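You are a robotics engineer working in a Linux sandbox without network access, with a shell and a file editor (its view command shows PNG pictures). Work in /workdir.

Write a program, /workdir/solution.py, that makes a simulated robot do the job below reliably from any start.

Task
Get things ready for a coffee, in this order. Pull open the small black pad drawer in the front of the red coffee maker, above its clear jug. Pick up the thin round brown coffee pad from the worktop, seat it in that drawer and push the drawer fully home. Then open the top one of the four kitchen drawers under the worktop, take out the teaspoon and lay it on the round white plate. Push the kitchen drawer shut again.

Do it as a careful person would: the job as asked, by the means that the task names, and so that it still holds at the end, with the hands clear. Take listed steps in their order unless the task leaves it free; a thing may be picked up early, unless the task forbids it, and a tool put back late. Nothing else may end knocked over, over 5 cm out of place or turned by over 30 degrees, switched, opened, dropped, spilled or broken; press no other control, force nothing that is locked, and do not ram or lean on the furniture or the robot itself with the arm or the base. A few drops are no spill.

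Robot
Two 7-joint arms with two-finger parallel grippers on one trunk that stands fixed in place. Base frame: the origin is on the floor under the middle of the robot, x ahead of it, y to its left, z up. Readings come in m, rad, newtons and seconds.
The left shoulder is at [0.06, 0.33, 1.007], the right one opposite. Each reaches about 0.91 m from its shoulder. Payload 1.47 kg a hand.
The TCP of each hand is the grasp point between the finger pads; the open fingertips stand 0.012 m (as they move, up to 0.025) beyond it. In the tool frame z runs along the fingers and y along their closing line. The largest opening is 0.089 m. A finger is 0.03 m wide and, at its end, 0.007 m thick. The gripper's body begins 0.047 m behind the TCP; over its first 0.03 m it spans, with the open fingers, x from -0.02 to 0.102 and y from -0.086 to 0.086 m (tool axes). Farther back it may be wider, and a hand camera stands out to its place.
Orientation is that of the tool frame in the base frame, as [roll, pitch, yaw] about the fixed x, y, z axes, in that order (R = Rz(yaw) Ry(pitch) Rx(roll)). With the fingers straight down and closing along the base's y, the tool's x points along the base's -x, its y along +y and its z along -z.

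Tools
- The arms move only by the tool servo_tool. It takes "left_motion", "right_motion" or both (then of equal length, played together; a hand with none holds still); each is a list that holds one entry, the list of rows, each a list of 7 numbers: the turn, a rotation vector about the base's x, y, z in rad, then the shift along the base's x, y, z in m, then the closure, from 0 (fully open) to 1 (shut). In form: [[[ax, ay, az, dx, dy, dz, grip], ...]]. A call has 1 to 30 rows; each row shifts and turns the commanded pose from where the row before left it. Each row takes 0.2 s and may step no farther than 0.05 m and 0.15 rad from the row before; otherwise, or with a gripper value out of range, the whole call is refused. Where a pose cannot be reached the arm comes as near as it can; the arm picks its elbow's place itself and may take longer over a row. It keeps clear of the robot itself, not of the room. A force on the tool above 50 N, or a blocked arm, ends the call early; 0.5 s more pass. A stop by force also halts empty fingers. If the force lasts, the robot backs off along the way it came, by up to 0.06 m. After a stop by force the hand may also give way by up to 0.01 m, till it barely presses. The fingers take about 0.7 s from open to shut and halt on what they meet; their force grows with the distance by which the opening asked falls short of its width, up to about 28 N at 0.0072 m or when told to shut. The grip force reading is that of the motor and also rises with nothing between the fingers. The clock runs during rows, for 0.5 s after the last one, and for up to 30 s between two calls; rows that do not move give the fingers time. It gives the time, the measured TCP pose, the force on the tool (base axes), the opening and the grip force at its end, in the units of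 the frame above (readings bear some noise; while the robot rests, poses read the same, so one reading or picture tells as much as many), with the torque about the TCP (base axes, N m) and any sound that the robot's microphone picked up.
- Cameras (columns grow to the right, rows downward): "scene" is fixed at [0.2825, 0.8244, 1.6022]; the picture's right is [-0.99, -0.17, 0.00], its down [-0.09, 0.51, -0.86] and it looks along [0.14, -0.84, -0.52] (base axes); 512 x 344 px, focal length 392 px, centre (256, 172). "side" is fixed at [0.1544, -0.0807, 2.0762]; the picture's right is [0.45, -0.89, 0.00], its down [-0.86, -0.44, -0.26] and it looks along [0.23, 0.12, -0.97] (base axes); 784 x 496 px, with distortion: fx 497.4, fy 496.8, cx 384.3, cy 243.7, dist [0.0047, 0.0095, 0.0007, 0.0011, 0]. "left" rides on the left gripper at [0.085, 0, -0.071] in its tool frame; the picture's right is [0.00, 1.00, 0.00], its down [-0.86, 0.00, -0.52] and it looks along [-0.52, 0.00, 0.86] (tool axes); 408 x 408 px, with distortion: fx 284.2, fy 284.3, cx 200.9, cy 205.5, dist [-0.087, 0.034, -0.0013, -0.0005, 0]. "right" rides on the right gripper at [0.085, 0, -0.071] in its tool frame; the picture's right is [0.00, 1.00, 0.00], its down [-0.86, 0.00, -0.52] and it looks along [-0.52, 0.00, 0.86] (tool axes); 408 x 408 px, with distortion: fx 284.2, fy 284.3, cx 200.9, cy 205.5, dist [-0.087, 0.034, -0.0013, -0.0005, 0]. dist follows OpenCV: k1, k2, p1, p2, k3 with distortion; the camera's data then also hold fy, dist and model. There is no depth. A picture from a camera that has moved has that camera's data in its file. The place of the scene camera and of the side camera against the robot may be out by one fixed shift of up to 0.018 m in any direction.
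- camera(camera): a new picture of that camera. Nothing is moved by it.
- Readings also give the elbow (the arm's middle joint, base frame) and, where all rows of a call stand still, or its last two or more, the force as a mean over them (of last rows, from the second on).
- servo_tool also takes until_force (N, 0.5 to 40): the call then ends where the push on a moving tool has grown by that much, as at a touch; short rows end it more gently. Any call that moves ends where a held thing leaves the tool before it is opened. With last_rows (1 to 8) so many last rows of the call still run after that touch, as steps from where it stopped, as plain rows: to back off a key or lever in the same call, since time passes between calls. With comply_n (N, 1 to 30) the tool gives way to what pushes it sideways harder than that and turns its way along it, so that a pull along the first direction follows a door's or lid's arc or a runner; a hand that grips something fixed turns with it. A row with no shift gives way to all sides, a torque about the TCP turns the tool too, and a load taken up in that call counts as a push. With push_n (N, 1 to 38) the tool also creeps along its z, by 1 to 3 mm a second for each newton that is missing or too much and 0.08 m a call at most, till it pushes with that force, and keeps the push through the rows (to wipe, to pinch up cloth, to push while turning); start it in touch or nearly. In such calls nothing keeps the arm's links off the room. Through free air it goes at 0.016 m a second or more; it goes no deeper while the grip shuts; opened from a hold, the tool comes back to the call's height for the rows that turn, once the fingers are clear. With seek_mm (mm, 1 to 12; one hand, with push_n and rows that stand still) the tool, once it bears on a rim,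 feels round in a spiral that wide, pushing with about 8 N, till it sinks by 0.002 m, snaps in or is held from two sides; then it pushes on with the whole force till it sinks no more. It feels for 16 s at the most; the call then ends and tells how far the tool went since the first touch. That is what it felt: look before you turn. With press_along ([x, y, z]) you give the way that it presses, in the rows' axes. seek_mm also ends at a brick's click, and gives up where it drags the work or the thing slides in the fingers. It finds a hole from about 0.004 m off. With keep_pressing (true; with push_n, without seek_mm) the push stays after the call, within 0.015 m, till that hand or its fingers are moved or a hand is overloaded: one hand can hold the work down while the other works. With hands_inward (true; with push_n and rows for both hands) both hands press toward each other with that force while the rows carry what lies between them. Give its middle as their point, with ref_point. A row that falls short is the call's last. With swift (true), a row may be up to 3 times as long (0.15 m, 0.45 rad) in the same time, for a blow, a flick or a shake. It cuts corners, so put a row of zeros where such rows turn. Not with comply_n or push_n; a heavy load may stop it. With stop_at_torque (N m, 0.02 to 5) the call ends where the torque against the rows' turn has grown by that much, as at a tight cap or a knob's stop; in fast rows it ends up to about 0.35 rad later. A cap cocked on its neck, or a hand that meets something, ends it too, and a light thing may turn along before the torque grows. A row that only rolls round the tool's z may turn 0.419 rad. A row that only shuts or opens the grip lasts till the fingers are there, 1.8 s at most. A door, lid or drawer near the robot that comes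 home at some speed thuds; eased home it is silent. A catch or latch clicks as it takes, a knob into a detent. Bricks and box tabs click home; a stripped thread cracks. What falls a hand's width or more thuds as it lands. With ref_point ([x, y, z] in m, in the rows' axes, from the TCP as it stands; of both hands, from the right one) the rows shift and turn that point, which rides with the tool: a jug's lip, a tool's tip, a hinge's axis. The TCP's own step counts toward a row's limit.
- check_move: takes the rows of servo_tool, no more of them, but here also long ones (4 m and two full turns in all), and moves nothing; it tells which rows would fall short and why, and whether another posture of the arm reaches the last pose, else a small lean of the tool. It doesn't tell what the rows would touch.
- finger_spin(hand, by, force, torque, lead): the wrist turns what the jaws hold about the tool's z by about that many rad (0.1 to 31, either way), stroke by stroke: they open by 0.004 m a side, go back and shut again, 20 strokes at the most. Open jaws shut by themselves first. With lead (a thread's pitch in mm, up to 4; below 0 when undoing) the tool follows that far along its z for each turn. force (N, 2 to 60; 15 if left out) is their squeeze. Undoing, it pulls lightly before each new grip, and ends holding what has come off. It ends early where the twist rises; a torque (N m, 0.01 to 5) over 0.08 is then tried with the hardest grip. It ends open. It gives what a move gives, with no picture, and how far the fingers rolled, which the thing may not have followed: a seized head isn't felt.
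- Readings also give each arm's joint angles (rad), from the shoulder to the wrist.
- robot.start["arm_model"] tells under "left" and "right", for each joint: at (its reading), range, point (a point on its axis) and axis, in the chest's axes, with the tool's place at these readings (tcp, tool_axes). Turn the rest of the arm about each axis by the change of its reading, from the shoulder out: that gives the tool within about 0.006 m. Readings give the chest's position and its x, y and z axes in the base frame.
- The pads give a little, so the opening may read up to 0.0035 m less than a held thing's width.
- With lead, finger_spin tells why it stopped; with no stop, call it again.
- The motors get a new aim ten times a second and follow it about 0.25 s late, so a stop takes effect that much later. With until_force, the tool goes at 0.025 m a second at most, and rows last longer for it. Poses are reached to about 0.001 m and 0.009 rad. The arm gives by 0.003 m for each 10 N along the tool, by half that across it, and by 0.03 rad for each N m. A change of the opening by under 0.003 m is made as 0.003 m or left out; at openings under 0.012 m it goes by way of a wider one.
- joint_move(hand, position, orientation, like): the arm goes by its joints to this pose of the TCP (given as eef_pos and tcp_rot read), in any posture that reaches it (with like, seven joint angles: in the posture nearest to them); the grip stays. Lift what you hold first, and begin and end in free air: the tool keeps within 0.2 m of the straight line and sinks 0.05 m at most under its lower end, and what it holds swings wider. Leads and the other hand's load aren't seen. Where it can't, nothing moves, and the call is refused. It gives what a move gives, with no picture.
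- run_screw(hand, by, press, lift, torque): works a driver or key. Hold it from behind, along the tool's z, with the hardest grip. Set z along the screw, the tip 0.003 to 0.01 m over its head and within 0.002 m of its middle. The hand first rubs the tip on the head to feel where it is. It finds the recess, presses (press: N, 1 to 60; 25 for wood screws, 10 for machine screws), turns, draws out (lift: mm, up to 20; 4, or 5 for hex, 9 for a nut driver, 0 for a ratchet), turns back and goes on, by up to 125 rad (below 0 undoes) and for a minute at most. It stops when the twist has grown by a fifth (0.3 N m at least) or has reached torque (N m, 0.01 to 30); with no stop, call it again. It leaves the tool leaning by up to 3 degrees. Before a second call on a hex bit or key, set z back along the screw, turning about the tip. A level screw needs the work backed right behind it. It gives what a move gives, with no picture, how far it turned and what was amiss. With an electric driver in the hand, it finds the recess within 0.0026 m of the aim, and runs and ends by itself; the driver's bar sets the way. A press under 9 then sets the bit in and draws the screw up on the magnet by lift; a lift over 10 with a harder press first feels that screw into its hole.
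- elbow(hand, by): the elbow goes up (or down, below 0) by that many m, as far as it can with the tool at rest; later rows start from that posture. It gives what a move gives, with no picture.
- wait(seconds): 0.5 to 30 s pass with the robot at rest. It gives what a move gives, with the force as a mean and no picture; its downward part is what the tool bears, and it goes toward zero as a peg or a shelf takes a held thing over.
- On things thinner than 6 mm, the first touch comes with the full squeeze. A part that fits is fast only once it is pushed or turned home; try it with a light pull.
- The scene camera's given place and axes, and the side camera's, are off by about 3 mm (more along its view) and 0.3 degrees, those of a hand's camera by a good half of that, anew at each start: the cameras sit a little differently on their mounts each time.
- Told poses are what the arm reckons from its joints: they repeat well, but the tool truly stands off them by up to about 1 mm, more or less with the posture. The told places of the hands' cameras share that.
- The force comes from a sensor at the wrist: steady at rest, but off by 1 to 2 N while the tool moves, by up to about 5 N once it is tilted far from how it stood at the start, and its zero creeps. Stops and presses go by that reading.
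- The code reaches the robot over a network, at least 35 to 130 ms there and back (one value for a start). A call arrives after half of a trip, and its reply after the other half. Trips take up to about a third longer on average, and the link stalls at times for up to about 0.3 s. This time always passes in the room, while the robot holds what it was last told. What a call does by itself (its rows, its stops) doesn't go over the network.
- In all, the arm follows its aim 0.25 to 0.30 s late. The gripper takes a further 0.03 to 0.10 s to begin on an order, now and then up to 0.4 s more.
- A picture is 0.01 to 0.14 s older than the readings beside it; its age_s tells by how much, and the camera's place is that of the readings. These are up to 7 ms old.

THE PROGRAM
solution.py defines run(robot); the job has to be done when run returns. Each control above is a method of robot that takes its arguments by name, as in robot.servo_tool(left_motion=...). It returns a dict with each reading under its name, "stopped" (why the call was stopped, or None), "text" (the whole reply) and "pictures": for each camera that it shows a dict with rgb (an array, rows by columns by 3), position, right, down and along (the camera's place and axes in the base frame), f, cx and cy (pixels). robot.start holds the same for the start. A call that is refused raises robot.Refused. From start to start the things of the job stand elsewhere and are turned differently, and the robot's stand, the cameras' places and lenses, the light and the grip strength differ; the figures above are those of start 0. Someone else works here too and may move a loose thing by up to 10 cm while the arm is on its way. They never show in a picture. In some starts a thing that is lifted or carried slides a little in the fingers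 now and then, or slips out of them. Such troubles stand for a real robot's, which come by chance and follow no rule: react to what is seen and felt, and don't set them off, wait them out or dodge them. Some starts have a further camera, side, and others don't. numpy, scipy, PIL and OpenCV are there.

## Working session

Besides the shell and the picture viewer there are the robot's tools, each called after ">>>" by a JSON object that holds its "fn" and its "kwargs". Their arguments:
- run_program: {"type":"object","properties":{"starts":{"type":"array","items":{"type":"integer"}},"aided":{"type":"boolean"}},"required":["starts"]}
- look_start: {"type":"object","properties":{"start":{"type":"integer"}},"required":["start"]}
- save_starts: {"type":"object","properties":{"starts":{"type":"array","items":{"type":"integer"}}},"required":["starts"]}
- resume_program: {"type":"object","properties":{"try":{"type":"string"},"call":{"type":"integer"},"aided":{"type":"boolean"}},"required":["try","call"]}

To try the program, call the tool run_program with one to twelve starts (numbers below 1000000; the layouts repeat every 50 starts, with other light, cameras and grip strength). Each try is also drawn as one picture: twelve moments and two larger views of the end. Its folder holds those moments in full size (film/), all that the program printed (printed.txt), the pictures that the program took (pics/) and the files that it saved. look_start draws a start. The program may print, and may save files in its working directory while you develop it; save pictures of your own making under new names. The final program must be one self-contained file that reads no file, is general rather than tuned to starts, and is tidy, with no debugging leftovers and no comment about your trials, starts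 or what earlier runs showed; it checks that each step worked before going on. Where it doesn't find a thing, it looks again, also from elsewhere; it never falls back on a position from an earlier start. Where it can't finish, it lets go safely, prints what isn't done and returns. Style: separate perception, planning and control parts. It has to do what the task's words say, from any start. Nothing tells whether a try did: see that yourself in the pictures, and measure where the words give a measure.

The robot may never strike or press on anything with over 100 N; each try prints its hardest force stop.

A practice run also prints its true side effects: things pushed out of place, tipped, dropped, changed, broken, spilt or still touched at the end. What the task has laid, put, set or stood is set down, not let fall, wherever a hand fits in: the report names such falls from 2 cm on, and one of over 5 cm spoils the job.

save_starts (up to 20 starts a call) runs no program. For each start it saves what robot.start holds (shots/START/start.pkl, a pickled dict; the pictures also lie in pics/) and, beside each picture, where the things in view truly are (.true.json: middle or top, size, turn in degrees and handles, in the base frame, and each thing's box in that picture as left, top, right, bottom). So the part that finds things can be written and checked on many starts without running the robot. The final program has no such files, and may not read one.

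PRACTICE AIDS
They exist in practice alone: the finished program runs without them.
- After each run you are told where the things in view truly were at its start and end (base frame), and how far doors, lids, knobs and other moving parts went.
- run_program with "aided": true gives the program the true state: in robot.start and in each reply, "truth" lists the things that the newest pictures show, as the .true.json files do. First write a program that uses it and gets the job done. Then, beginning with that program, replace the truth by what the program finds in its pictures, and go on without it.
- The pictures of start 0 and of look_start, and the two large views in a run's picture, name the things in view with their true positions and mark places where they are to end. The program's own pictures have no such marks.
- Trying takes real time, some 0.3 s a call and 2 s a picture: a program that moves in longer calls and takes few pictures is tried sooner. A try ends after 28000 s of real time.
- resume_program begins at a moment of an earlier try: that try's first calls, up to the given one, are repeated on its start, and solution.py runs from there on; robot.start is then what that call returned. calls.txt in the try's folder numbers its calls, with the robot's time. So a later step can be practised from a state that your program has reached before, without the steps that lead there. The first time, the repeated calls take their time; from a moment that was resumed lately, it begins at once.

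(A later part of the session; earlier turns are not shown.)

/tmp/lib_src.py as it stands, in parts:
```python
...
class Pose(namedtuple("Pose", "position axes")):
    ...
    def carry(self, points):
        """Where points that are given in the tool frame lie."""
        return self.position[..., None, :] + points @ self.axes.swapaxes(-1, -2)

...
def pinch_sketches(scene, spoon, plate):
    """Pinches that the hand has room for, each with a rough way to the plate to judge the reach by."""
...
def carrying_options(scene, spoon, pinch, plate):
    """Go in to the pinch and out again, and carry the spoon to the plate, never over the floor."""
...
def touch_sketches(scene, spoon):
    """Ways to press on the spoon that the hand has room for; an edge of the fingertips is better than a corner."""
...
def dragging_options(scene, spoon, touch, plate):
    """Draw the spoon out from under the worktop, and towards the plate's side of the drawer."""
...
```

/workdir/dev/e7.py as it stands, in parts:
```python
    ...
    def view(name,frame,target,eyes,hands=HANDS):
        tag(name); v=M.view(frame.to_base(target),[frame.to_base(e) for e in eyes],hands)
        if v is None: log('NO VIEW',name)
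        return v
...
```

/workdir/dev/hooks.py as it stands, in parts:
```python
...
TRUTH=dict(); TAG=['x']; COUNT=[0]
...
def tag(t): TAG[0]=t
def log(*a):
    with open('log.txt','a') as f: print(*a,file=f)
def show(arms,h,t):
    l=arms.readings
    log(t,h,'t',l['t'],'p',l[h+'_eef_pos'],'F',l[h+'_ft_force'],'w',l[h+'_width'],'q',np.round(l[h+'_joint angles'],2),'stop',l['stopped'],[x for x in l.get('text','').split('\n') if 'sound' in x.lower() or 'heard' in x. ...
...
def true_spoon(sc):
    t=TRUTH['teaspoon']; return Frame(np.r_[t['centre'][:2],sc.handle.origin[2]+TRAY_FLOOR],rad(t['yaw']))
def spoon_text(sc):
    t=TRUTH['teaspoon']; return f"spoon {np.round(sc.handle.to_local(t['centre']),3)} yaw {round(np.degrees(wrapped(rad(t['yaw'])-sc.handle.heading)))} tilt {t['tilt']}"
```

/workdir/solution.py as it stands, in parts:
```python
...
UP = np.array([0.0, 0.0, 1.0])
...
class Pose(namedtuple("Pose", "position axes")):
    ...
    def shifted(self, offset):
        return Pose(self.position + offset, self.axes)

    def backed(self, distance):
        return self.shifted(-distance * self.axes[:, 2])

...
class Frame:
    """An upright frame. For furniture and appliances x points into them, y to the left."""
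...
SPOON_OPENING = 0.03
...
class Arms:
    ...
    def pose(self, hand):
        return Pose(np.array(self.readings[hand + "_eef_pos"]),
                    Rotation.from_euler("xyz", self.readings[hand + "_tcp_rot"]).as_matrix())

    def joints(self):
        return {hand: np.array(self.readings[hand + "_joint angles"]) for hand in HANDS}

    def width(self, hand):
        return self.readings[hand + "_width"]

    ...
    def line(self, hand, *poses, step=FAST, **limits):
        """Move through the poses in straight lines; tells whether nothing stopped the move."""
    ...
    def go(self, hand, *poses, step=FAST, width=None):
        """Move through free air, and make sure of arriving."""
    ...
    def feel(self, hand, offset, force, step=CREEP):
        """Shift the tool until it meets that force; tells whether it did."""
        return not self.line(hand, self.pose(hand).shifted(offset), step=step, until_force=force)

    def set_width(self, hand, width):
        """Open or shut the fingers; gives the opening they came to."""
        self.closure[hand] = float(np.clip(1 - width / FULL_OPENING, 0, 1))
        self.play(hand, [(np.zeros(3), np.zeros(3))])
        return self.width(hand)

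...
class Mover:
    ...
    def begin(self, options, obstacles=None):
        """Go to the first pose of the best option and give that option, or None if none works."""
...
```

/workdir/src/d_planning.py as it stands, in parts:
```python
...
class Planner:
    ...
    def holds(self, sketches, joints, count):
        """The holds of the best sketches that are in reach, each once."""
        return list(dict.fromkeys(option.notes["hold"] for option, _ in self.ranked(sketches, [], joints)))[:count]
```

```bash
cd /workdir; cat dev/hooks.py dev/e7.py dev/build.sh dev/pk.py dev/truth.py dev/lib.py
```

```text
# ---- development hooks
import pickle, time
TRUTH=dict(); TAG=['x']; COUNT=[0]
def _view(self,camera):
    rep=self.robot.camera(camera=camera); p=rep['pictures'][camera]
    for x in rep.get('truth',[]): TRUTH[x['name']]=x
    COUNT[0]+=1
    if 'rgb' not in p: return type('V',(),dict(camera=camera,seen={}))
    v=View(p,camera); v.seen={x['name']:x for x in rep.get('truth',[])}
    q=dict(p); q['rgb']=cv2.imencode('.png',p['rgb'])[1]
    pickle.dump((q,list(TRUTH.values()),{k:v for k,v in self.readings.items() if k not in('pictures','arm_model','text','truth')},camera,list(v.seen)),open('%02d_%s.pkl'%(COUNT[0],TAG[0]),'wb'))
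    return v
Arms.view=_view
def tag(t): TAG[0]=t
def log(*a):
    with open('log.txt','a') as f: print(*a,file=f)
def show(arms,h,t):
    l=arms.readings
    log(t,h,'t',l['t'],'p',l[h+'_eef_pos'],'F',l[h+'_ft_force'],'w',l[h+'_width'],'q',np.round(l[h+'_joint angles'],2),'stop',l['stopped'],[x for x in l.get('text','').split('\n') if 'sound' in x.lower() or 'heard' in x.lower()])
def true_scene(robot):
    TRUTH.clear()
    for x in robot.start['truth']: TRUTH[x['name']]=x
    d=TRUTH['top cooker side unit drawer']; yaw=bearing(-np.array(d['axis']))
    h=Frame(np.array(d['handles'][0]),yaw)
    return Scene(h.moved((0.002,0,0.114)),Frame(np.array(TRUTH['coffee maker pad drawer']['handles'][0]),yaw).moved((0.073,0,-0.185)),h)
def resumed(robot,n):
    import sys; sys.path.insert(0,'/workdir/dev'); import truth as TR
    now=dict(robot.start); st=TR.start(n); st['truth']=list(TR.truth(n).values()); robot.start=st
    sc=true_scene(robot); M=Mover(robot,sc); M.arms.readings=now
    M.arms.closure={h:float(np.clip(1-M.arms.width(h)/FULL_OPENING,0,1)) for h in HANDS}
    return sc,M,M.arms
def true_spoon(sc):
    t=TRUTH['teaspoon']; return Frame(np.r_[t['centre'][:2],sc.handle.origin[2]+TRAY_FLOOR],rad(t['yaw']))
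def spoon_text(sc):
    t=TRUTH['teaspoon']; return f"spoon {np.round(sc.handle.to_local(t['centre']),3)} yaw {round(np.degrees(wrapped(rad(t['yaw'])-sc.handle.heading)))} tilt {t['tilt']}"
def run(robot):
    sc=true_scene(robot); M=Mover(robot,sc); A=M.arms; K=sc.kitchen; top=K.origin[2]
    t0=time.process_time()
    def need(o,what):
        if o is None: raise Trouble('no plan: '+what)
        log('PLAN',what,o.hand,{k:np.round(v,2).tolist() for k,v in o.notes.items()},round(o.penalty,2),'cpu',round(time.process_time()-t0)); return o
    def view(name,frame,target,eyes,hands=HANDS):
        tag(name); v=M.view(frame.to_base(target),[frame.to_base(e) for e in eyes],hands)
        if v is None: log('NO VIEW',name)
        return v
    def fixed(name):
        for c in ('scene','side'):
            if c in robot.start['pictures']: tag(name+c); A.view(c)
    M.park('left'); M.park('right'); fixed('parked')
    y0=K.to_local(np.zeros(3))[1]
    for y in (0.2,-0.2): view('survey',K,(0.08,y0+y,0),[(-0.22,y0+y,0.40),(-0.28,y0+y,0.33)])
    for y in (-0.08,0.08): view('maker',sc.maker,(-0.05,-0.02,0.13),[(-0.36,y,0.34),(-0.42,y,0.30)])
    o=need(M.begin(tab_options(sc,0.113),sc.fixtures()),'tab'); h=o.hand; tag('tab'); A.view(h)
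    A.line(h,o.poses[1],step=0.008); A.set_width(h,0); show(A,h,'grip')
    for x in (0.03,0.113):
        A.line(h,o.poses[1].shifted(-x*sc.maker.inward),step=0.006); show(A,h,'pull')
    A.set_width(h,0.062); A.go(h,o.poses[3]); sc.basket_out=0.113
    look_basket=lambda n: view(n,sc.basket(),(0,0,BASKET_FLOOR),[(-0.13,0,0.38),(-0.19,0,0.36),(-0.25,0,0.34)])
    look_basket('basket')
    pad=lambda: np.r_[TRUTH['coffee pad']['centre'][:2],top]
    for attempt in range(3):
        view('padlook',Frame(pad(),K.heading),(0,0,0),[(-0.12,0,0.25),(-0.2,0,0.25)])
        c=pad(); o=need(M.begin(pad_options(sc,c,lambda h:0)),'pad'); h=o.hand; tag('padnear'); A.view(h)
        if np.linalg.norm(pad()-c)>0.004: log('PAD MOVED',pad()-c); continue
        A.go(h,o.poses[1].shifted(0.004*UP),step=0.02); A.feel(h,-0.015*UP,4); show(A,h,'touch')
        A.go(h,A.pose(h).shifted(0.0048*UP),step=0.003); A.set_width(h,0); show(A,h,'grip'); A.go(h,o.poses[2],step=0.015); tag('padheld'); A.view(h); show(A,h,'lift')
        if A.width(h)<0.05: log('PAD MISSED'); continue
        ok=A.line(h,*o.poses[3:5],step=0.025); tag('padover'); A.view(h); show(A,h,'over'); log(TRUTH['coffee pad'])
        if A.width(h)<0.05 or not ok: log('PAD LOST'); continue
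        A.go(h,o.poses[4]); A.feel(h,o.poses[5].position-A.pose(h).position,3,step=0.004); show(A,h,'seat')
        A.set_width(h,0.073); show(A,h,'open'); A.set_width(h,0.064); A.go(h,o.poses[4],step=0.01); break
    look_basket('seated'); log(TRUTH['coffee pad'],TRUTH.get('coffee basket'))
    o=need(M.begin(tab_options(sc,0.0),sc.fixtures()),'shut'); h=o.hand; tag('tabout'); A.view(h)
    A.line(h,o.poses[1],step=0.008); A.set_width(h,0); show(A,h,'grip')
    for x in (0.05,0.107):
        A.line(h,o.poses[1].shifted(x*sc.maker.inward),step=0.006); show(A,h,'push')
    A.feel(h,0.012*sc.maker.inward,4); show(A,h,'home')
    A.set_width(h,0.062); A.go(h,o.poses[3]); sc.basket_out=0; tag('home'); A.view(h); log(TRUTH['coffee maker pad drawer'])
    view('shut',sc.maker,(-0.05,-0.02,0.13),[(-0.30,0.0,0.36),(-0.42,0,0.30)])
    plate=lambda: np.array(TRUTH['plate 2h']['top'])
    view('plate',Frame(plate(),K.heading),(0,0,0),[(-0.15,0,0.3),(-0.25,0,0.3)])
    view('handlehigh',sc.handle,(0,0,0),[(-0.12,0,0.28),(-0.16,0,0.28)])
    view('handlelow',sc.handle,(0,0,-0.02),[(-0.20,0,0.10),(-0.2,0,0.15)])
    d=min(sc.drawer_room(),0.42); first=d if d<0.2 else 0.145; o=need(M.begin(handle_options(sc,first),sc.fixtures()),'handle'); h=o.hand; tag('handlenear'); A.view(h)
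    A.line(h,o.poses[1],step=0.012); A.set_width(h,0); show(A,h,'grip')
    A.line(h,o.poses[1].shifted(-0.02*K.inward),step=0.004); show(A,h,'pull'); A.line(h,o.poses[2],step=0.012); show(A,h,'pull')
    A.set_width(h,0.04); A.go(h,o.poses[3]); sc.drawer_out=first
    def slide(end):
        o=need(M.begin(rim_options(sc,end),sc.fixtures()),'rim'); h=o.hand; tag('rim'); A.view(h)
        A.go(h,o.poses[1].shifted(0.03*UP)); A.feel(h,-0.03*UP,10,0.005); A.set_width(h,0); show(A,h,'grip')
        A.line(h,A.pose(h).shifted(o.poses[2].position-o.poses[1].position),step=0.012); show(A,h,'slid')
        A.set_width(h,0.045); A.go(h,o.poses[3]); sc.drawer_out=end
    log('room',d)
    if d>first: slide(d)
    for y in (-0.11,0.11):
        view('drawer',sc.handle,(max(-0.13,0.06-d/2),y,TRAY_FLOOR),[(x,y,0.3) for x in (max(-0.27,0.06-d),max(-0.27,0.06-d)+0.05)])
    t=TRUTH.get('teaspoon')
    if t:
        loc=sc.handle.to_local(t['centre']); print('SPOON shut',np.round(loc[:2]+[TRUTH['top cooker side unit drawer']['now'],0],3),'yaw',round(np.degrees(wrapped(rad(t['yaw'])-K.heading))),'out',round(d,3),'x now',round(loc[0],3))
        for attempt in range(2):
            t=TRUTH['teaspoon']; spoon=Frame(np.r_[t['centre'][:2],sc.handle.origin[2]+TRAY_FLOOR],rad(t['yaw']))
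            view('spoonlook',Frame(spoon.origin,K.heading),(0,0,0),[(x,0,0.25) for x in (-0.1,-0.15,-0.05)])
            o=M.begin(spoon_options(sc,spoon,plate()))
            if o is None: print('NO SPOON PLAN'); break
            need(o,'spoon'); h=o.hand; tag('spoonnear'); A.view(h)
            if np.linalg.norm(np.subtract(TRUTH['teaspoon']['centre'],t['centre']))>0.004: log('SPOON MOVED'); continue
            A.go(h,o.poses[1],o.poses[2].shifted(0.006*UP),step=0.02); A.feel(h,-0.015*UP,4); show(A,h,'touch'); log('aim',o.poses[2].position)
            A.go(h,A.pose(h).shifted(0.0008*UP)); A.set_width(h,0); show(A,h,'grip'); A.line(h,*o.poses[3:5],step=0.015); tag('spoonheld'); A.view(h); show(A,h,'lift')
            A.line(h,o.poses[5],step=0.025); tag('spoonover'); A.view(h); show(A,h,'over'); log(TRUTH['teaspoon'])
            A.go(h,o.poses[6].shifted(0.025*UP)); A.feel(h,-0.035*UP,2.5); show(A,h,'laid'); log('aim',o.poses[6].position)
            A.set_width(h,0.03); A.go(h,o.poses[5]); tag('laidnear'); A.view(h)
            view('laid',Frame(plate(),K.heading),(0,0,0),[(-0.12,0,0.25),(-0.25,0,0.3)]); log(TRUTH['teaspoon'],TRUTH['plate 2h']); break
    else: print('SPOON unseen, out',d)
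    if d>first: slide(first)
    o=need(M.begin(handle_options(sc,0.0),sc.fixtures()),'handle'); h=o.hand; tag('handleout'); A.view(h)
    A.line(h,o.poses[1],step=0.012); A.set_width(h,0); show(A,h,'grip')
    A.line(h,o.poses[2].shifted(-0.02*K.inward),step=0.012); show(A,h,'push'); A.feel(h,0.035*K.inward,25,0.003); show(A,h,'home'); log('aim',o.poses[2].position)
    A.set_width(h,0.04); A.go(h,o.poses[3]); sc.drawer_out=0
    view('drawershut',sc.handle,(0,0,0),[(-0.12,0,0.28),(-0.16,0,0.28)])
    M.park('left'); M.park('right'); fixed('end'); log('cpu',time.process_time()-t0)
#!/bin/bash
cd /workdir; cat src/a_* src/b_* src/c_* src/d_planning.py src/d_scene.py src/d_spoon.py src/e_* "$@" > solution.py
import pickle,glob,sys,cv2,numpy as np
sys.path.insert(0,'/workdir/dev')
from mont import mont
def load(f):
    r=pickle.load(open(f,"rb")); p=r[0]; p["rgb"]=p["rgb"] if p["rgb"].ndim==3 else cv2.imdecode(p["rgb"],1); p["camera"]=r[3] if len(r)>3 else None; p["seen"]=r[4] if len(r)>4 else None; p['position']=np.array(p['position'])
    return p,{t['name']:t for t in (r[1] or [])},(r[2] if len(r)>2 else None)
def bgr(p): return p['rgb'][:,:,::-1].copy()
if __name__=='__main__':
    fs=sys.argv[4:]; mont([bgr(load(f)[0]) for f in fs],sys.argv[1],int(sys.argv[2]),float(sys.argv[3]),labels=[f[-36:-4] for f in fs])
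import pickle, json, glob
import numpy as np
def truth(s):
    th={}
    for f in glob.glob(f'/workdir/shots/{s}/pics/*.true.json'):
        for t in json.load(open(f))['things']:
            th[t['name']]=t
    return th
def start(s):
    return pickle.load(open(f'/workdir/shots/{s}/start.pkl','rb'))
def frame(th):
    d=th['top cooker side unit drawer']
    v=np.array(d['centre'][:2])-np.array(d['handles'][0][:2])
    a=-np.array(d['axis'][:2]); yaw=np.arctan2(a[1],a[0])
    return np.array(d['handles'][0][:2]),yaw
if __name__=='__main__':
  for s in range(40):
    th=truth(s); d=start(s)
    o,yaw=frame(th)
    R=np.array([[np.cos(yaw),np.sin(yaw)],[-np.sin(yaw),np.cos(yaw)]])
    f=lambda p:np.round(R@(np.array(p[:2])-o),3)
    print(s,'yaw',round(np.degrees(yaw)),'H',o,'robot',f([0,0]),'cm',f(th['coffee maker pad drawer']['handles'][0]),th['coffee maker pad drawer']['axis'][:2],'pad',f(th['coffee pad']['centre']),'plate',f(th['plate 2h']['top']) if 'plate 2h' in th else None,'dish',f(th['coffee pad dish']['centre']) if 'coffee pad dish' in th else None,'side' in d['pictures'], d['pictures']['left']['f'], d['pictures']['left']['rgb'].shape[:2], d['chest position'][2])
import sys,types,glob
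sys.path.insert(0,'/workdir/dev')
_src=''.join(open(f).read() for f in sorted(glob.glob('/workdir/src/[abc]_*'))+['/workdir/src/d_planning.py','/workdir/src/d_scene.py','/workdir/src/d_spoon.py']+sorted(glob.glob('/workdir/src/[e-z]_*')))
open('/tmp/lib_src.py','w').write(_src)
exec(compile(_src,'/tmp/lib_src.py','exec'))
```

```bash
cd /workdir; ls runs; ls runs/009_start23; cat dev/mont.py dev/cam.py dev/fake.py dev/spoonplan.py; python3 dev/pk.py view/m1.png 5 0.7 $(ls runs/009_start23/*.pkl | head -20)
```

```text
003_start0
004_start0
005_start0
006_start0
006_start1
006_start14
006_start3
006_start35
006_start5
007_start5
008_start8
009_start0
009_start22
009_start23
009_start32
009_start4
009_start8
010_start22
011_start22
01_parkedscene.pkl
02_parkedside.pkl
03_survey.pkl
04_survey.pkl
05_maker.pkl
06_maker.pkl
07_tab.pkl
08_basket.pkl
09_padlook.pkl
10_padnear.pkl
11_padheld.pkl
12_padover.pkl
13_seated.pkl
14_tabout.pkl
15_home.pkl
16_shut.pkl
17_plate.pkl
18_handlehigh.pkl
19_handlelow.pkl
20_handlenear.pkl
21_rim.pkl
22_drawer.pkl
23_drawer.pkl
24_spoonlook.pkl
25_spoonnear.pkl
26_spoonheld.pkl
27_spoonover.pkl
28_laidnear.pkl
29_laid.pkl
30_rim.pkl
31_handleout.pkl
32_drawershut.pkl
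33_endscene.pkl
34_endside.pkl
calls.txt
film
film.png
log.txt
pics
printed.txt
solution.py
import sys, cv2, numpy as np
def mont(files, out, cols=4, scale=1.0, labels=None):
    ims=[cv2.imread(f) if isinstance(f,str) else f for f in files]
    ims=[cv2.resize(i,None,fx=scale,fy=scale,interpolation=cv2.INTER_CUBIC if scale>1 else cv2.INTER_AREA) for i in ims]
    h=max(i.shape[0] for i in ims); w=max(i.shape[1] for i in ims)
    rows=(len(ims)+cols-1)//cols
    M=np.zeros((rows*h,cols*w,3),np.uint8)
    for k,i in enumerate(ims):
        r,c=divmod(k,cols)
        M[r*h:r*h+i.shape[0],c*w:c*w+i.shape[1]]=i
        lab=labels[k] if labels else (files[k][-28:] if isinstance(files[k],str) else str(k))
        cv2.putText(M,lab,(c*w+3,r*h+14),cv2.FONT_HERSHEY_SIMPLEX,0.45,(0,255,255),1)
    cv2.imwrite(out,M)
if __name__=='__main__':
    mont(sys.argv[4:],sys.argv[1],int(sys.argv[2]),float(sys.argv[3]))
import json, numpy as np, cv2
def load(path):
    p=json.load(open(path.replace('.png','.json'))); p['rgb']=cv2.imread(path)[:,:,::-1].copy(); return p
def K(p): return np.array([[p['f'],0,p['cx']],[0,p.get('fy',p['f']),p['cy']],[0,0,1.]])
def D(p): return np.array(p.get('dist',[0]*5),float)
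def A(p): return np.array([p['right'],p['down'],p['along']],float)
def ray(p,uv):
    n=cv2.undistortPoints(np.array(uv,float).reshape(-1,1,2),K(p),D(p)).reshape(-1,2)
    d=np.c_[n,np.ones(len(n))]@A(p); d/=np.linalg.norm(d,axis=1)[:,None]
    return d if np.ndim(uv)>1 else d[0]
def proj(p,X):
    X=np.array(X,float); c=(X.reshape(-1,3)-p['position'])@A(p).T
    x,y=c[:,0]/c[:,2],c[:,1]/c[:,2]; k1,k2,p1,p2,k3=D(p); r=x*x+y*y; g=1+k1*r+k2*r*r+k3*r**3
    u=x*g+2*p1*x*y+p2*(r+2*x*x); v=y*g+p1*(r+2*y*y)+2*p2*x*y
    return np.c_[u*p['f']+p['cx'],v*p.get('fy',p['f'])+p['cy']].reshape(X.shape[:-1]+(2,))
def tri(obs):
    M=np.zeros((3,3)); b=np.zeros(3)
    for p,uv in obs:
        d=ray(p,uv); P=np.eye(3)-np.outer(d,d); M+=P; b+=P@np.array(p['position'])
    X=np.linalg.solve(M,b)
    return np.round(X,4),[np.round(np.linalg.norm(proj(p,X)-uv),1) for p,uv in obs]
def onplane(p,uv,ax,val):
    d=ray(p,uv); o=np.array(p['position']); return o+d*((val-o[ax])/d[...,ax])[...,None]
def ortho(p,o,u,v,nu,nv,res):
    g=np.array(o)+np.arange(nu)[None,:,None]*res*np.array(u)+np.arange(nv)[:,None,None]*res*np.array(v)
    m=proj(p,g).astype(np.float32)
    return cv2.remap(p['rgb'],m[...,0],m[...,1],cv2.INTER_CUBIC)
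"""Kinematic stand-in for the robot, to try plans offline."""
import sys; sys.path.insert(0,'/workdir/dev')
import truth as TR, numpy as np
from scipy.spatial.transform import Rotation
class Fake:
    class Refused(Exception): pass
    def __init__(s,n,ns):
        s.start=TR.start(n); s.start['truth']=list(TR.truth(n).values()); s.ns=ns
        s.ch={h:ns['Chain'](s.start,h) for h in ('left','right')}; s.rd=dict(s.start); s.rd['stopped']=None
    def set(s,h,q):
        t=s.ch[h].forward(q)[0]; s.rd=dict(s.rd); s.rd[h+'_joint angles']=list(q); s.rd[h+'_eef_pos']=[round(float(x),4) for x in t.position]
        s.rd[h+'_tcp_rot']=list(Rotation.from_matrix(t.axes).as_euler('xyz')); return s.rd
    def joint_move(s,hand,position,orientation,like): return s.set(hand,np.array(like))
    def camera(s,camera): return dict(pictures={camera:{}},truth=[])
    def servo_tool(s,**kw):
        for h in s.ch:
            if h+'_motion' in kw:
                q=np.array(s.rd[h+'_joint angles']); t=s.ch[h].forward(q)[0]; p,R=t
                for row in kw[h+'_motion'][0]:
                    p=p+row[3:6]; R=Rotation.from_rotvec(row[:3]).as_matrix()@R
                    q=s.ch[h].solve(s.ns['Pose'](p[None],R[None]),q[None],4)[0][0]
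                s.set(h,q); s.rd[h+'_width']=0.089*(1-row[6])
        return s.rd
if __name__=='__main__':
    import time,types
    m=types.ModuleType('sol'); sys.modules['sol']=m; ns=m.__dict__; exec(open('/workdir/solution.py').read(),ns)
    for n in map(int,sys.argv[1:]):
        print('=== start',n); t=time.time()
        try: ns['run'](Fake(n,ns))
        except ns['Trouble'] as e: print('TROUBLE',e)
        print('TIME',round(time.time()-t,1))
import sys,time; sys.path.insert(0,'/workdir/dev')
from lib import *
import truth as TR
def setup(n):
    st=TR.start(n); T=TR.truth(n); P=Planner(st)
    d=T['top cooker side unit drawer']; yaw=bearing(-np.array(d['axis'])); H=Frame(np.array(d['handles'][0]),yaw)
    sc=Scene(H.moved((0.002,0,0.114)),Frame(np.array(T['coffee maker pad drawer']['handles'][0]),yaw).moved((0.073,0,-0.185)),H)
    J={h:np.array(st[h+'_joint angles']) for h in HANDS}
    for h in HANDS: P.parked[h]=P.ranked(parking_options(h,P.chains[h].shoulder),sc.obstacles(True),J)[0][1]
    return P,sc,dict(P.parked),np.array(T['plate 2h']['top'])
def solve(P,sc,J,plate,sp,verbose=True):
    t=time.time(); out=''
    for it in range(4):
        hs=P.holds(pinch_sketches(sc,sp,plate),J,10); why=''
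        for k,g in enumerate(hs):
            os=carrying_options(sc,sp,g,plate); r=P.ranked(os,sc.obstacles(),J); why+='i' if os else 'w'
            if r:
                w=r[0][0].notes['way']
                return out+'pinch#%d %s %s %s clear %.3f turn %d (%.0fs)'%(k,r[0][0].hand,g[0],np.round(np.degrees(g[1:])),hand_clearance(stacked(w),hand_balls(SPOON_OPENING),sc.obstacles()).min(),np.degrees(w[0].gap_to(w[-1])[1][2]),time.time()-t)
        why+='|'; r=None
        for g in P.holds(touch_sketches(sc,sp),J,16):
            os=dragging_options(sc,sp,g,plate); r=P.ranked(os,sc.obstacles(),J); why+='i' if os else 'w'
            if r: break
        if not r: return out+'STUCK %s (%.0fs)'%(why,time.time()-t)
        s=r[0][0].notes['stroke']; tip=lambda p:p.backed(-finger_reach(0)).position; mv=tip(s[-1])-tip(s[0]); mv[2]=0
        sp=Frame(sp.origin+mv,sp.heading); out+='%s drag %s %s %s %s; '%(why,r[0][0].hand,g[0],np.round(np.degrees(g[1:])),np.round(mv@sc.handle.axes,3)[:2])
    return out+'FAILED'
if __name__=='__main__':
  for n,x,y,yaw,extra in ((0,.299,-.119,-64,0),(22,.322,-.063,59,0),(23,.344,-.078,-125,0),(8,.116,-.096,-122,0),(3,.314,-.143,-108,.008),(4,.141,-.029,110,.008),(1,.246,-.058,-20,.008),(14,.35,.15,90,0),(14,.12,.17,10,0),(33,.33,.17,170,0)):
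    P,sc,J,plate=setup(n); sc.drawer_out=min(0.42,sc.drawer_room()+extra)
    print(n,round(x-sc.drawer_out,3),y,yaw,solve(P,sc,J,plate,Frame(sc.drawer().to_base((x,y,TRAY_FLOOR)),sc.handle.heading+rad(yaw))),flush=True)
```

View /workdir/view/m1.png

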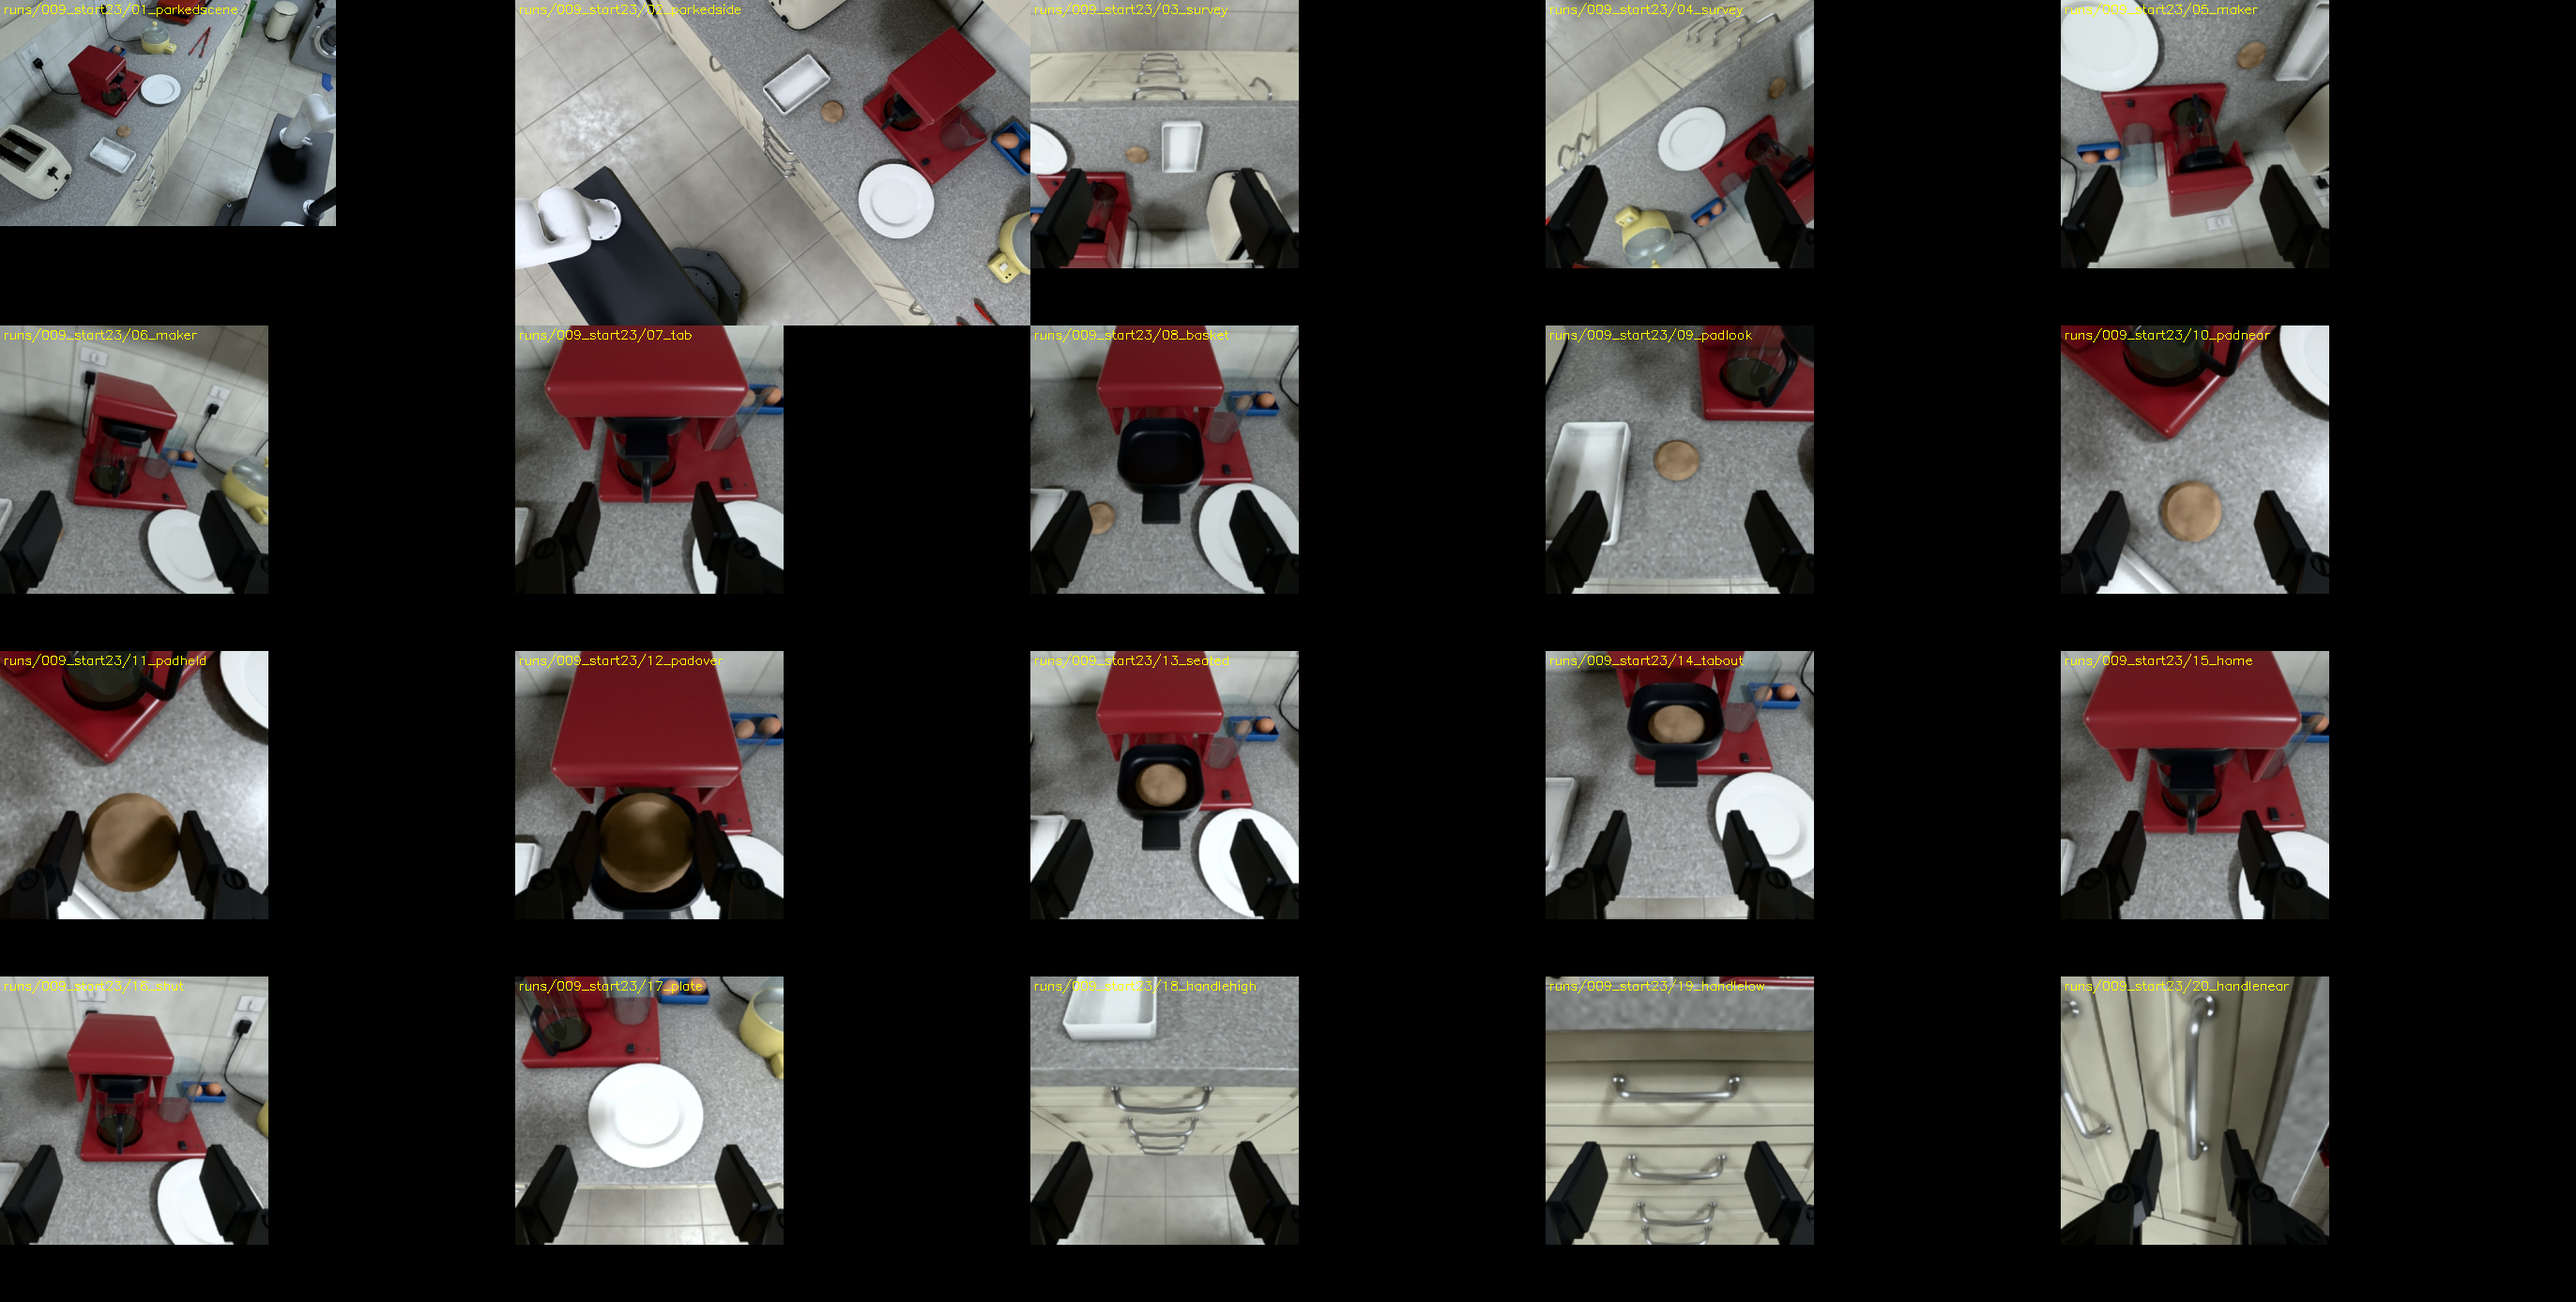

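```bash
cd /workdir; python3 - <<'EOF'
s=open('dev/e7.py').read()
a=s.index("        for attempt in range(2):\n            t=TRUTH['teaspoon']; spoon=")
b=s.index("    else: print('SPOON unseen")
new='''        P=M.planner
        for attempt in range(5):
            spoon=true_spoon(sc)
            view('spoonlook',Frame(spoon.origin,K.heading),(0,0,0),[(x,0,0.25) for x in (-0.1,-0.15,-0.05,-0.2)]); spoon=true_spoon(sc); log(spoon_text(sc))
            o=None
            for g in P.holds(pinch_sketches(sc,spoon,plate()),A.joints(),10):
                o=M.begin(carrying_options(sc,spoon,g,plate()))
                if o: break
            if o is None:
                for g in P.holds(touch_sketches(sc,spoon),A.joints(),16):
                    o=M.begin(dragging_options(sc,spoon,g,plate()))
                    if o: break
                if o is None: print('NO SPOON PLAN'); break
                h=o.hand; way,stroke,back=(o.notes[k] for k in ('way','stroke','back')); print('drag',h,g[0],np.round(np.degrees(g[1:])),'cpu',round(time.process_time()-t0))
                tag('dragtop'); A.view(h)
                ok=A.line(h,*way[-2:0:-1],step=0.005,until_force=7); show(A,h,'in'); tag('dragnear'); A.view(h)
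                if not ok: print('stopped going in',A.readings['stopped']); A.line(h,*[p for p in way if p.position[2]>A.pose(h).position[2]]); continue
                A.feel(h,way[0].position-0.008*UP-A.pose(h).position,2.5); show(A,h,'touch'); off=A.pose(h).position[2]-way[0].position[2]-0.0007; log('off',off)
                ok=A.line(h,*[p.shifted(off*UP) for p in stroke],step=0.004,until_force=15); show(A,h,'dragged')
                A.line(h,*back[1:],step=0.012); tag('dragged'); A.view(h); print(ok,spoon_text(sc)); continue
            h=o.hand; way,carry=o.notes['way'],o.notes['carry']; print('pinch',h,g[0],np.round(np.degrees(g[1:])),'cpu',round(time.process_time()-t0))
            tag('spoontop'); A.view(h)
            ok=A.line(h,*way[-2:0:-1],step=0.005,until_force=7); show(A,h,'in'); tag('spoonnear'); A.view(h)
            if not ok: print('stopped going in',A.readings['stopped']); A.line(h,*[p for p in way if p.position[2]>A.pose(h).position[2]]); continue
            A.feel(h,way[0].backed(-0.006).position-A.pose(h).position,3); show(A,h,'touch'); log('aim',way[0].position)
            A.set_width(h,0); show(A,h,'grip')
            ok=A.line(h,*way[1:],step=0.005,until_force=8); tag('spoonheld'); A.view(h); show(A,h,'lift')
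            if not ok or A.width(h)<0.002: print('lost',A.width(h),A.readings['stopped']); A.line(h,*[p for p in way if p.position[2]>A.pose(h).position[2]]); continue
            ok=A.line(h,*carry,step=0.025); tag('spoonover'); A.view(h); show(A,h,'over'); log(TRUTH['teaspoon'])
            if not ok: print('carry stopped',A.readings['stopped']); break
            A.go(h,o.poses[-1].shifted(0.022*UP)); A.feel(h,-0.032*UP,2.5); show(A,h,'laid'); log('aim',o.poses[-1].position)
            A.set_width(h,SPOON_OPENING); A.go(h,carry[-1]); tag('laidnear'); A.view(h)
            view('laid',Frame(plate(),K.heading),(0,0,0),[(-0.12,0,0.25),(-0.25,0,0.3)]); log(TRUTH['teaspoon'],TRUTH['plate 2h']); print('laid'); break
'''
open('dev/e7.py','w').write(s[:a]+new+s[b:])
EOF
dev/build.sh dev/hooks.py dev/e7.py; python3 -c "import ast;ast.parse(open('solution.py').read())"
```

```text
(no output)
```

>>> {"fn": "run_program", "kwargs": {"starts": [0,22,2,6,7,9], "aided": true}}

```text
start 0: the program ran to its end; ended at 285 s after 181 calls; force stops 0; side effects: none; picture: runs/012_start0/film.png
truly, at the start (base frame, m): coffee maker pad drawer middle [0.764, -0.05, 1.09], slid to -0.0 (shut 0.0, open 0.115); coffee pad middle [0.543, 0.052, 0.915], turned 78.0 degrees; coffee basket top [0.775, -0.05, 1.083], turned -90.0 degrees; top cooker side unit drawer middle [0.725, 0.143, 0.778], slid to 0.0 (shut 0.0, open 0.475); plate 2h top [0.577, -0.176, 0.915], turned 1.0 degrees
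truly, at the end (base frame, m): coffee maker pad drawer middle [0.763, -0.05, 1.09], slid to 0.0 (shut 0.0, open 0.115); top cooker side unit drawer middle [0.725, 0.143, 0.778], slid to 0.0 (shut 0.0, open 0.475); teaspoon middle [0.577, -0.176, 0.926], turned -64.0 degrees; plate 2h top [0.577, -0.176, 0.915], turned 1.0 degrees
truly, parts that move: coffee maker pad drawer slides from 0 (shut) to 115 (open) mm: -0 at the start, -0 to 112.9 on the way, 0 at the end; top cooker side unit drawer slides from 0 (shut) to 475 (open) mm: 0 at the start, 0 to 350.6 on the way, 0 at the end; coffee maker switch turns from -10 (shut) to 10 (open) degrees: -10 at the start, -10 to -10 on the way, -10 at the end; toaster browning dial turns from 0 (shut) to 250 (open) degrees: 100 at the start, 100 to 100 on the way, 100 at the end; toaster lever slides from 0 (shut) to 76 (open) mm: -0 at the start, -0 to -0 on the way, -0 at the end; coffee maker socket switch turns from -10 (shut) to 10 (open) degrees: 10 at the start, 10 to 10 on the way, 10 at the end; second cooker side unit drawer slides from 0 (shut) to 475 (open) mm: 0 at the start, 0 to 0 on the way, 0 at the end; egg boiler switch turns from -10 (shut) to 10 (open) degrees: -10 at the start, -10 to -10 on the way, -10 at the end
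SPOON shut [ 0.299 -0.119] yaw -64 out 0.35 x now -0.051
pinch right -0.012 [15.  0.  0.  0.] cpu 22
laid

start 22: the program crashed; ended at 129 s after 95 calls; force stops 0; side effects: none; picture: runs/012_start22/film.png
truly, at the start (base frame, m): coffee maker pad drawer middle [0.714, -0.1, 1.09], slid to -0.0 (shut 0.0, open 0.115); coffee pad middle [0.53, 0.027, 0.915], turned 170.0 degrees; coffee basket top [0.725, -0.1, 1.083], turned -90.0 degrees; top cooker side unit drawer middle [0.675, 0.093, 0.778], slid to 0.0 (shut 0.0, open 0.475); plate 2h top [0.512, -0.17, 0.915], turned -179.0 degrees; plate middle [0.512, -0.17, 0.921], turned -179.0 degrees; coffee pad dish middle [0.55, 0.15, 0.922], turned -90.0 degrees
truly, at the end (base frame, m): coffee maker pad drawer middle [0.713, -0.1, 1.09], slid to 0.0 (shut 0.0, open 0.115); coffee pad middle [0.727, -0.096, 1.089], turned -165.0 degrees; top cooker side unit drawer middle [0.534, 0.093, 0.778], slid to 0.1408 (shut 0.0, open 0.475); plate 2h top [0.512, -0.17, 0.915], turned -179.0 degrees; coffee pad dish middle [0.55, 0.15, 0.922], turned -90.0 degrees; plate middle [0.512, -0.17, 0.921], turned -179.0 degrees; second cooker side unit drawer middle [0.675, 0.093, 0.635], slid to 0.0 (shut 0.0, open 0.475); toaster browning dial middle [0.642, 0.32, 0.948], turned to 100.0 degrees (shut 0.0, open 250.0)
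truly, parts that move: coffee maker pad drawer slides from 0 (shut) to 115 (open) mm: -0 at the start, -0 to 114 on the way, 0 at the end; top cooker side unit drawer slides from 0 (shut) to 475 (open) mm: 0 at the start, 0 to 147.8 on the way, 140.8 at the end; coffee maker switch turns from -10 (shut) to 10 (open) degrees: -10 at the start, -10 to -10 on the way, -10 at the end; coffee maker socket switch turns from -10 (shut) to 10 (open) degrees: 10 at the start, 10 to 10 on the way, 10 at the end; toaster browning dial turns from 0 (shut) to 250 (open) degrees: 100 at the start, 100 to 100 on the way, 100 at the end; toaster cancel button slides from 0 (shut) to 2 (open) mm: -0 at the start, -0 to -0 on the way, -0 at the end; toaster lever slides from 0 (shut) to 76 (open) mm: -0 at the start, -0 to -0 on the way, -0 at the end; second cooker side unit drawer slides from 0 (shut) to 475 (open) mm: 0 at the start, 0 to 0 on the way, 0 at the end
Traceback (most recent call last):
  File "solution.py", line 921, in run
    A.set_width(h,0.04); A.go(h,o.poses[3]); sc.drawer_out=first
                         ~~~~^^^^^^^^^^^^^^
  File "solution.py", line 747, in go
    raise Trouble(f"the {hand} arm was stopped: {self.readings['stopped']}")
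<run_path>.Trouble: the right arm was stopped: stopped in row 1 (right hand): the arm was blocked; the commanded pose is now the measured one

start 2: the program ran to its end; ended at 275 s after 180 calls; force stops 0; side effects: none; picture: runs/012_start2/film.png
truly, at the start (base frame, m): coffee maker pad drawer middle [0.764, -0.05, 1.09], slid to -0.0 (shut 0.0, open 0.115); coffee pad middle [0.552, 0.072, 0.915], turned 143.0 degrees; coffee basket top [0.775, -0.05, 1.083], turned -90.0 degrees; top cooker side unit drawer middle [0.725, 0.143, 0.778], slid to 0.0 (shut 0.0, open 0.475); plate 2h top [0.6, -0.22, 0.915], turned 0.0 degrees
truly, at the end (base frame, m): coffee maker pad drawer middle [0.764, -0.051, 1.09], slid to 0.0 (shut 0.0, open 0.115); top cooker side unit drawer middle [0.725, 0.143, 0.778], slid to 0.0 (shut 0.0, open 0.475); teaspoon middle [0.594, -0.222, 0.927], turned 117.0 degrees; plate 2h top [0.599, -0.22, 0.915], turned 0.0 degrees
truly, parts that move: coffee maker pad drawer slides from 0 (shut) to 115 (open) mm: -0 at the start, -0 to 112.8 on the way, 0 at the end; top cooker side unit drawer slides from 0 (shut) to 475 (open) mm: 0 at the start, 0 to 350.7 on the way, 0 at the end; coffee maker switch turns from -10 (shut) to 10 (open) degrees: -10 at the start, -10 to -10 on the way, -10 at the end; toaster browning dial turns from 0 (shut) to 250 (open) degrees: 100 at the start, 100 to 100 on the way, 100 at the end; toaster cancel button slides from 0 (shut) to 2 (open) mm: -0 at the start, -0 to -0 on the way, -0 at the end; toaster lever slides from 0 (shut) to 76 (open) mm: -0 at the start, -0 to -0 on the way, -0 at the end; coffee maker socket switch turns from -10 (shut) to 10 (open)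 degrees: 10 at the start, 10 to 10 on the way, 10 at the end; second cooker side unit drawer slides from 0 (shut) to 475 (open) mm: 0 at the start, 0 to 0 on the way, 0 at the end
SPOON shut [0.318 0.106] yaw 109 out 0.35 x now -0.033
pinch right 0.005 [  0. -20. 180.   0.] cpu 24
laid

start 6: the program ran to its end; ended at 274 s after 181 calls; force stops 0; side effects: none; picture: runs/012_start6/film.png
truly, at the start (base frame, m): coffee maker pad drawer middle [0.814, -0.05, 1.09], slid to -0.0 (shut 0.0, open 0.115); coffee pad middle [0.649, 0.086, 0.915], turned -45.0 degrees; coffee basket top [0.825, -0.05, 1.083], turned -90.0 degrees; top cooker side unit drawer middle [0.775, 0.143, 0.778], slid to 0.0 (shut 0.0, open 0.475); plate 2h top [0.62, -0.138, 0.915], turned -81.0 degrees
truly, at the end (base frame, m): coffee maker pad drawer middle [0.814, -0.05, 1.09], slid to 0.0 (shut 0.0, open 0.115); top cooker side unit drawer middle [0.775, 0.143, 0.778], slid to 0.0 (shut 0.0, open 0.475); teaspoon middle [0.62, -0.136, 0.927], turned -117.0 degrees; plate 2h top [0.62, -0.138, 0.915], turned -81.0 degrees
truly, parts that move: coffee maker pad drawer slides from 0 (shut) to 115 (open) mm: -0 at the start, -0 to 113.1 on the way, 0 at the end; top cooker side unit drawer slides from 0 (shut) to 475 (open) mm: 0 at the start, 0 to 400.3 on the way, 0 at the end; coffee maker switch turns from -10 (shut) to 10 (open) degrees: -10 at the start, -10 to -10 on the way, -10 at the end; toaster browning dial turns from 0 (shut) to 250 (open) degrees: 100 at the start, 100 to 100 on the way, 100 at the end; coffee maker socket switch turns from -10 (shut) to 10 (open) degrees: 10 at the start, 10 to 10 on the way, 10 at the end; toaster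 lever slides from 0 (shut) to 76 (open) mm: -0 at the start, -0 to -0 on the way, -0 at the end; second cooker side unit drawer slides from 0 (shut) to 475 (open) mm: 0 at the start, 0 to 0 on the way, 0 at the end; third cooker side unit drawer slides from 0 (shut) to 475 (open) mm: 0 at the start, 0 to 0 on the way, 0 at the end
SPOON shut [ 0.258 -0.159] yaw -115 out 0.4 x now -0.141
pinch right -0.012 [0. 0. 0. 0.] cpu 20
laid

start 7: the program ran to its end; ended at 277 s after 187 calls; force stops 0; side effects: none; picture: runs/012_start7/film.png
truly, at the start (base frame, m): coffee maker pad drawer middle [0.814, 0.0, 1.09], slid to -0.0 (shut 0.0, open 0.115); coffee pad middle [0.687, 0.125, 0.915], turned 51.0 degrees; coffee basket top [0.825, 0.0, 1.083], turned -90.0 degrees; top cooker side unit drawer middle [0.775, 0.193, 0.778], slid to 0.0 (shut 0.0, open 0.475); plate 2h top [0.615, -0.104, 0.915], turned -171.0 degrees
truly, at the end (base frame, m): coffee maker pad drawer middle [0.814, 0.001, 1.09], slid to 0.0 (shut 0.0, open 0.115); top cooker side unit drawer middle [0.775, 0.193, 0.778], slid to 0.0001 (shut 0.0, open 0.475); teaspoon middle [0.615, -0.104, 0.927], turned 47.0 degrees; plate 2h top [0.615, -0.104, 0.915], turned -171.0 degrees
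truly, parts that move: coffee maker pad drawer slides from 0 (shut) to 115 (open) mm: -0 at the start, -0 to 113.2 on the way, 0 at the end; top cooker side unit drawer slides from 0 (shut) to 475 (open) mm: 0 at the start, 0 to 400.5 on the way, 0.1 at the end; coffee maker switch turns from -10 (shut) to 10 (open) degrees: -10 at the start, -10 to -10 on the way, -10 at the end; toaster browning dial turns from 0 (shut) to 250 (open) degrees: 100 at the start, 100 to 100 on the way, 100 at the end; toaster cancel button slides from 0 (shut) to 2 (open) mm: -0 at the start, -0 to -0 on the way, -0 at the end; toaster lever slides from 0 (shut) to 76 (open) mm: -0 at the start, -0 to -0 on the way, -0 at the end; second cooker side unit drawer slides from 0 (shut) to 475 (open) mm: 0 at the start, 0 to 0 on the way, 0 at the end; egg boiler switch turns from -10 (shut) to 10 (open) degrees: -10 at the start, -10 to -10 on the way, -10 at the end
SPOON shut [0.221 0.075] yaw 47 out 0.4 x now -0.179
pinch right -0.012 [  0.   0. 180.   0.] cpu 18
laid

start 9: the program ran to its end; ended at 263 s after 179 calls; force stops 0; side effects: none; picture: runs/012_start9/film.png
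truly, at the start (base frame, m): coffee maker pad drawer middle [0.814, -0.1, 1.09], slid to -0.0 (shut 0.0, open 0.115); coffee pad middle [0.604, 0.04, 0.915], turned 12.0 degrees; coffee basket top [0.825, -0.1, 1.083], turned -90.0 degrees; top cooker side unit drawer middle [0.775, 0.093, 0.778], slid to 0.0 (shut 0.0, open 0.475); plate 2h top [0.65, -0.27, 0.915], turned 0.0 degrees
truly, at the end (base frame, m): coffee maker pad drawer middle [0.814, -0.1, 1.09], slid to 0.0 (shut 0.0, open 0.115); coffee pad middle [0.825, -0.101, 1.089], turned 10.0 degrees; top cooker side unit drawer middle [0.775, 0.093, 0.778], slid to 0.0 (shut 0.0, open 0.475); teaspoon middle [0.648, -0.271, 0.927], turned 129.0 degrees; plate 2h top [0.65, -0.27, 0.915], turned 0.0 degrees
truly, parts that move: coffee maker pad drawer slides from 0 (shut) to 115 (open) mm: -0 at the start, -0 to 112.4 on the way, 0 at the end; top cooker side unit drawer slides from 0 (shut) to 475 (open) mm: 0 at the start, 0 to 398.9 on the way, 0 at the end; coffee maker switch turns from -10 (shut) to 10 (open) degrees: -10 at the start, -10 to -10 on the way, -10 at the end; coffee maker socket switch turns from -10 (shut) to 10 (open) degrees: 10 at the start, 10 to 10 on the way, 10 at the end; toaster browning dial turns from 0 (shut) to 250 (open) degrees: 100 at the start, 100 to 100 on the way, 100 at the end; toaster cancel button slides from 0 (shut) to 2 (open) mm: -0 at the start, -0 to -0 on the way, -0 at the end; toaster lever slides from 0 (shut) to 76 (open) mm: -0 at the start, -0 to -0 on the way, -0 at the end; second cooker side unit drawer slides from 0 (shut) to 475 (open) mm: 0 at the start, 0 to 0 on the way, 0 at the end
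SPOON shut [ 0.257 -0.154] yaw 127 out 0.4 x now -0.142
pinch right -0.012 [  0.   0. 180.   0.] cpu 19
laid
```

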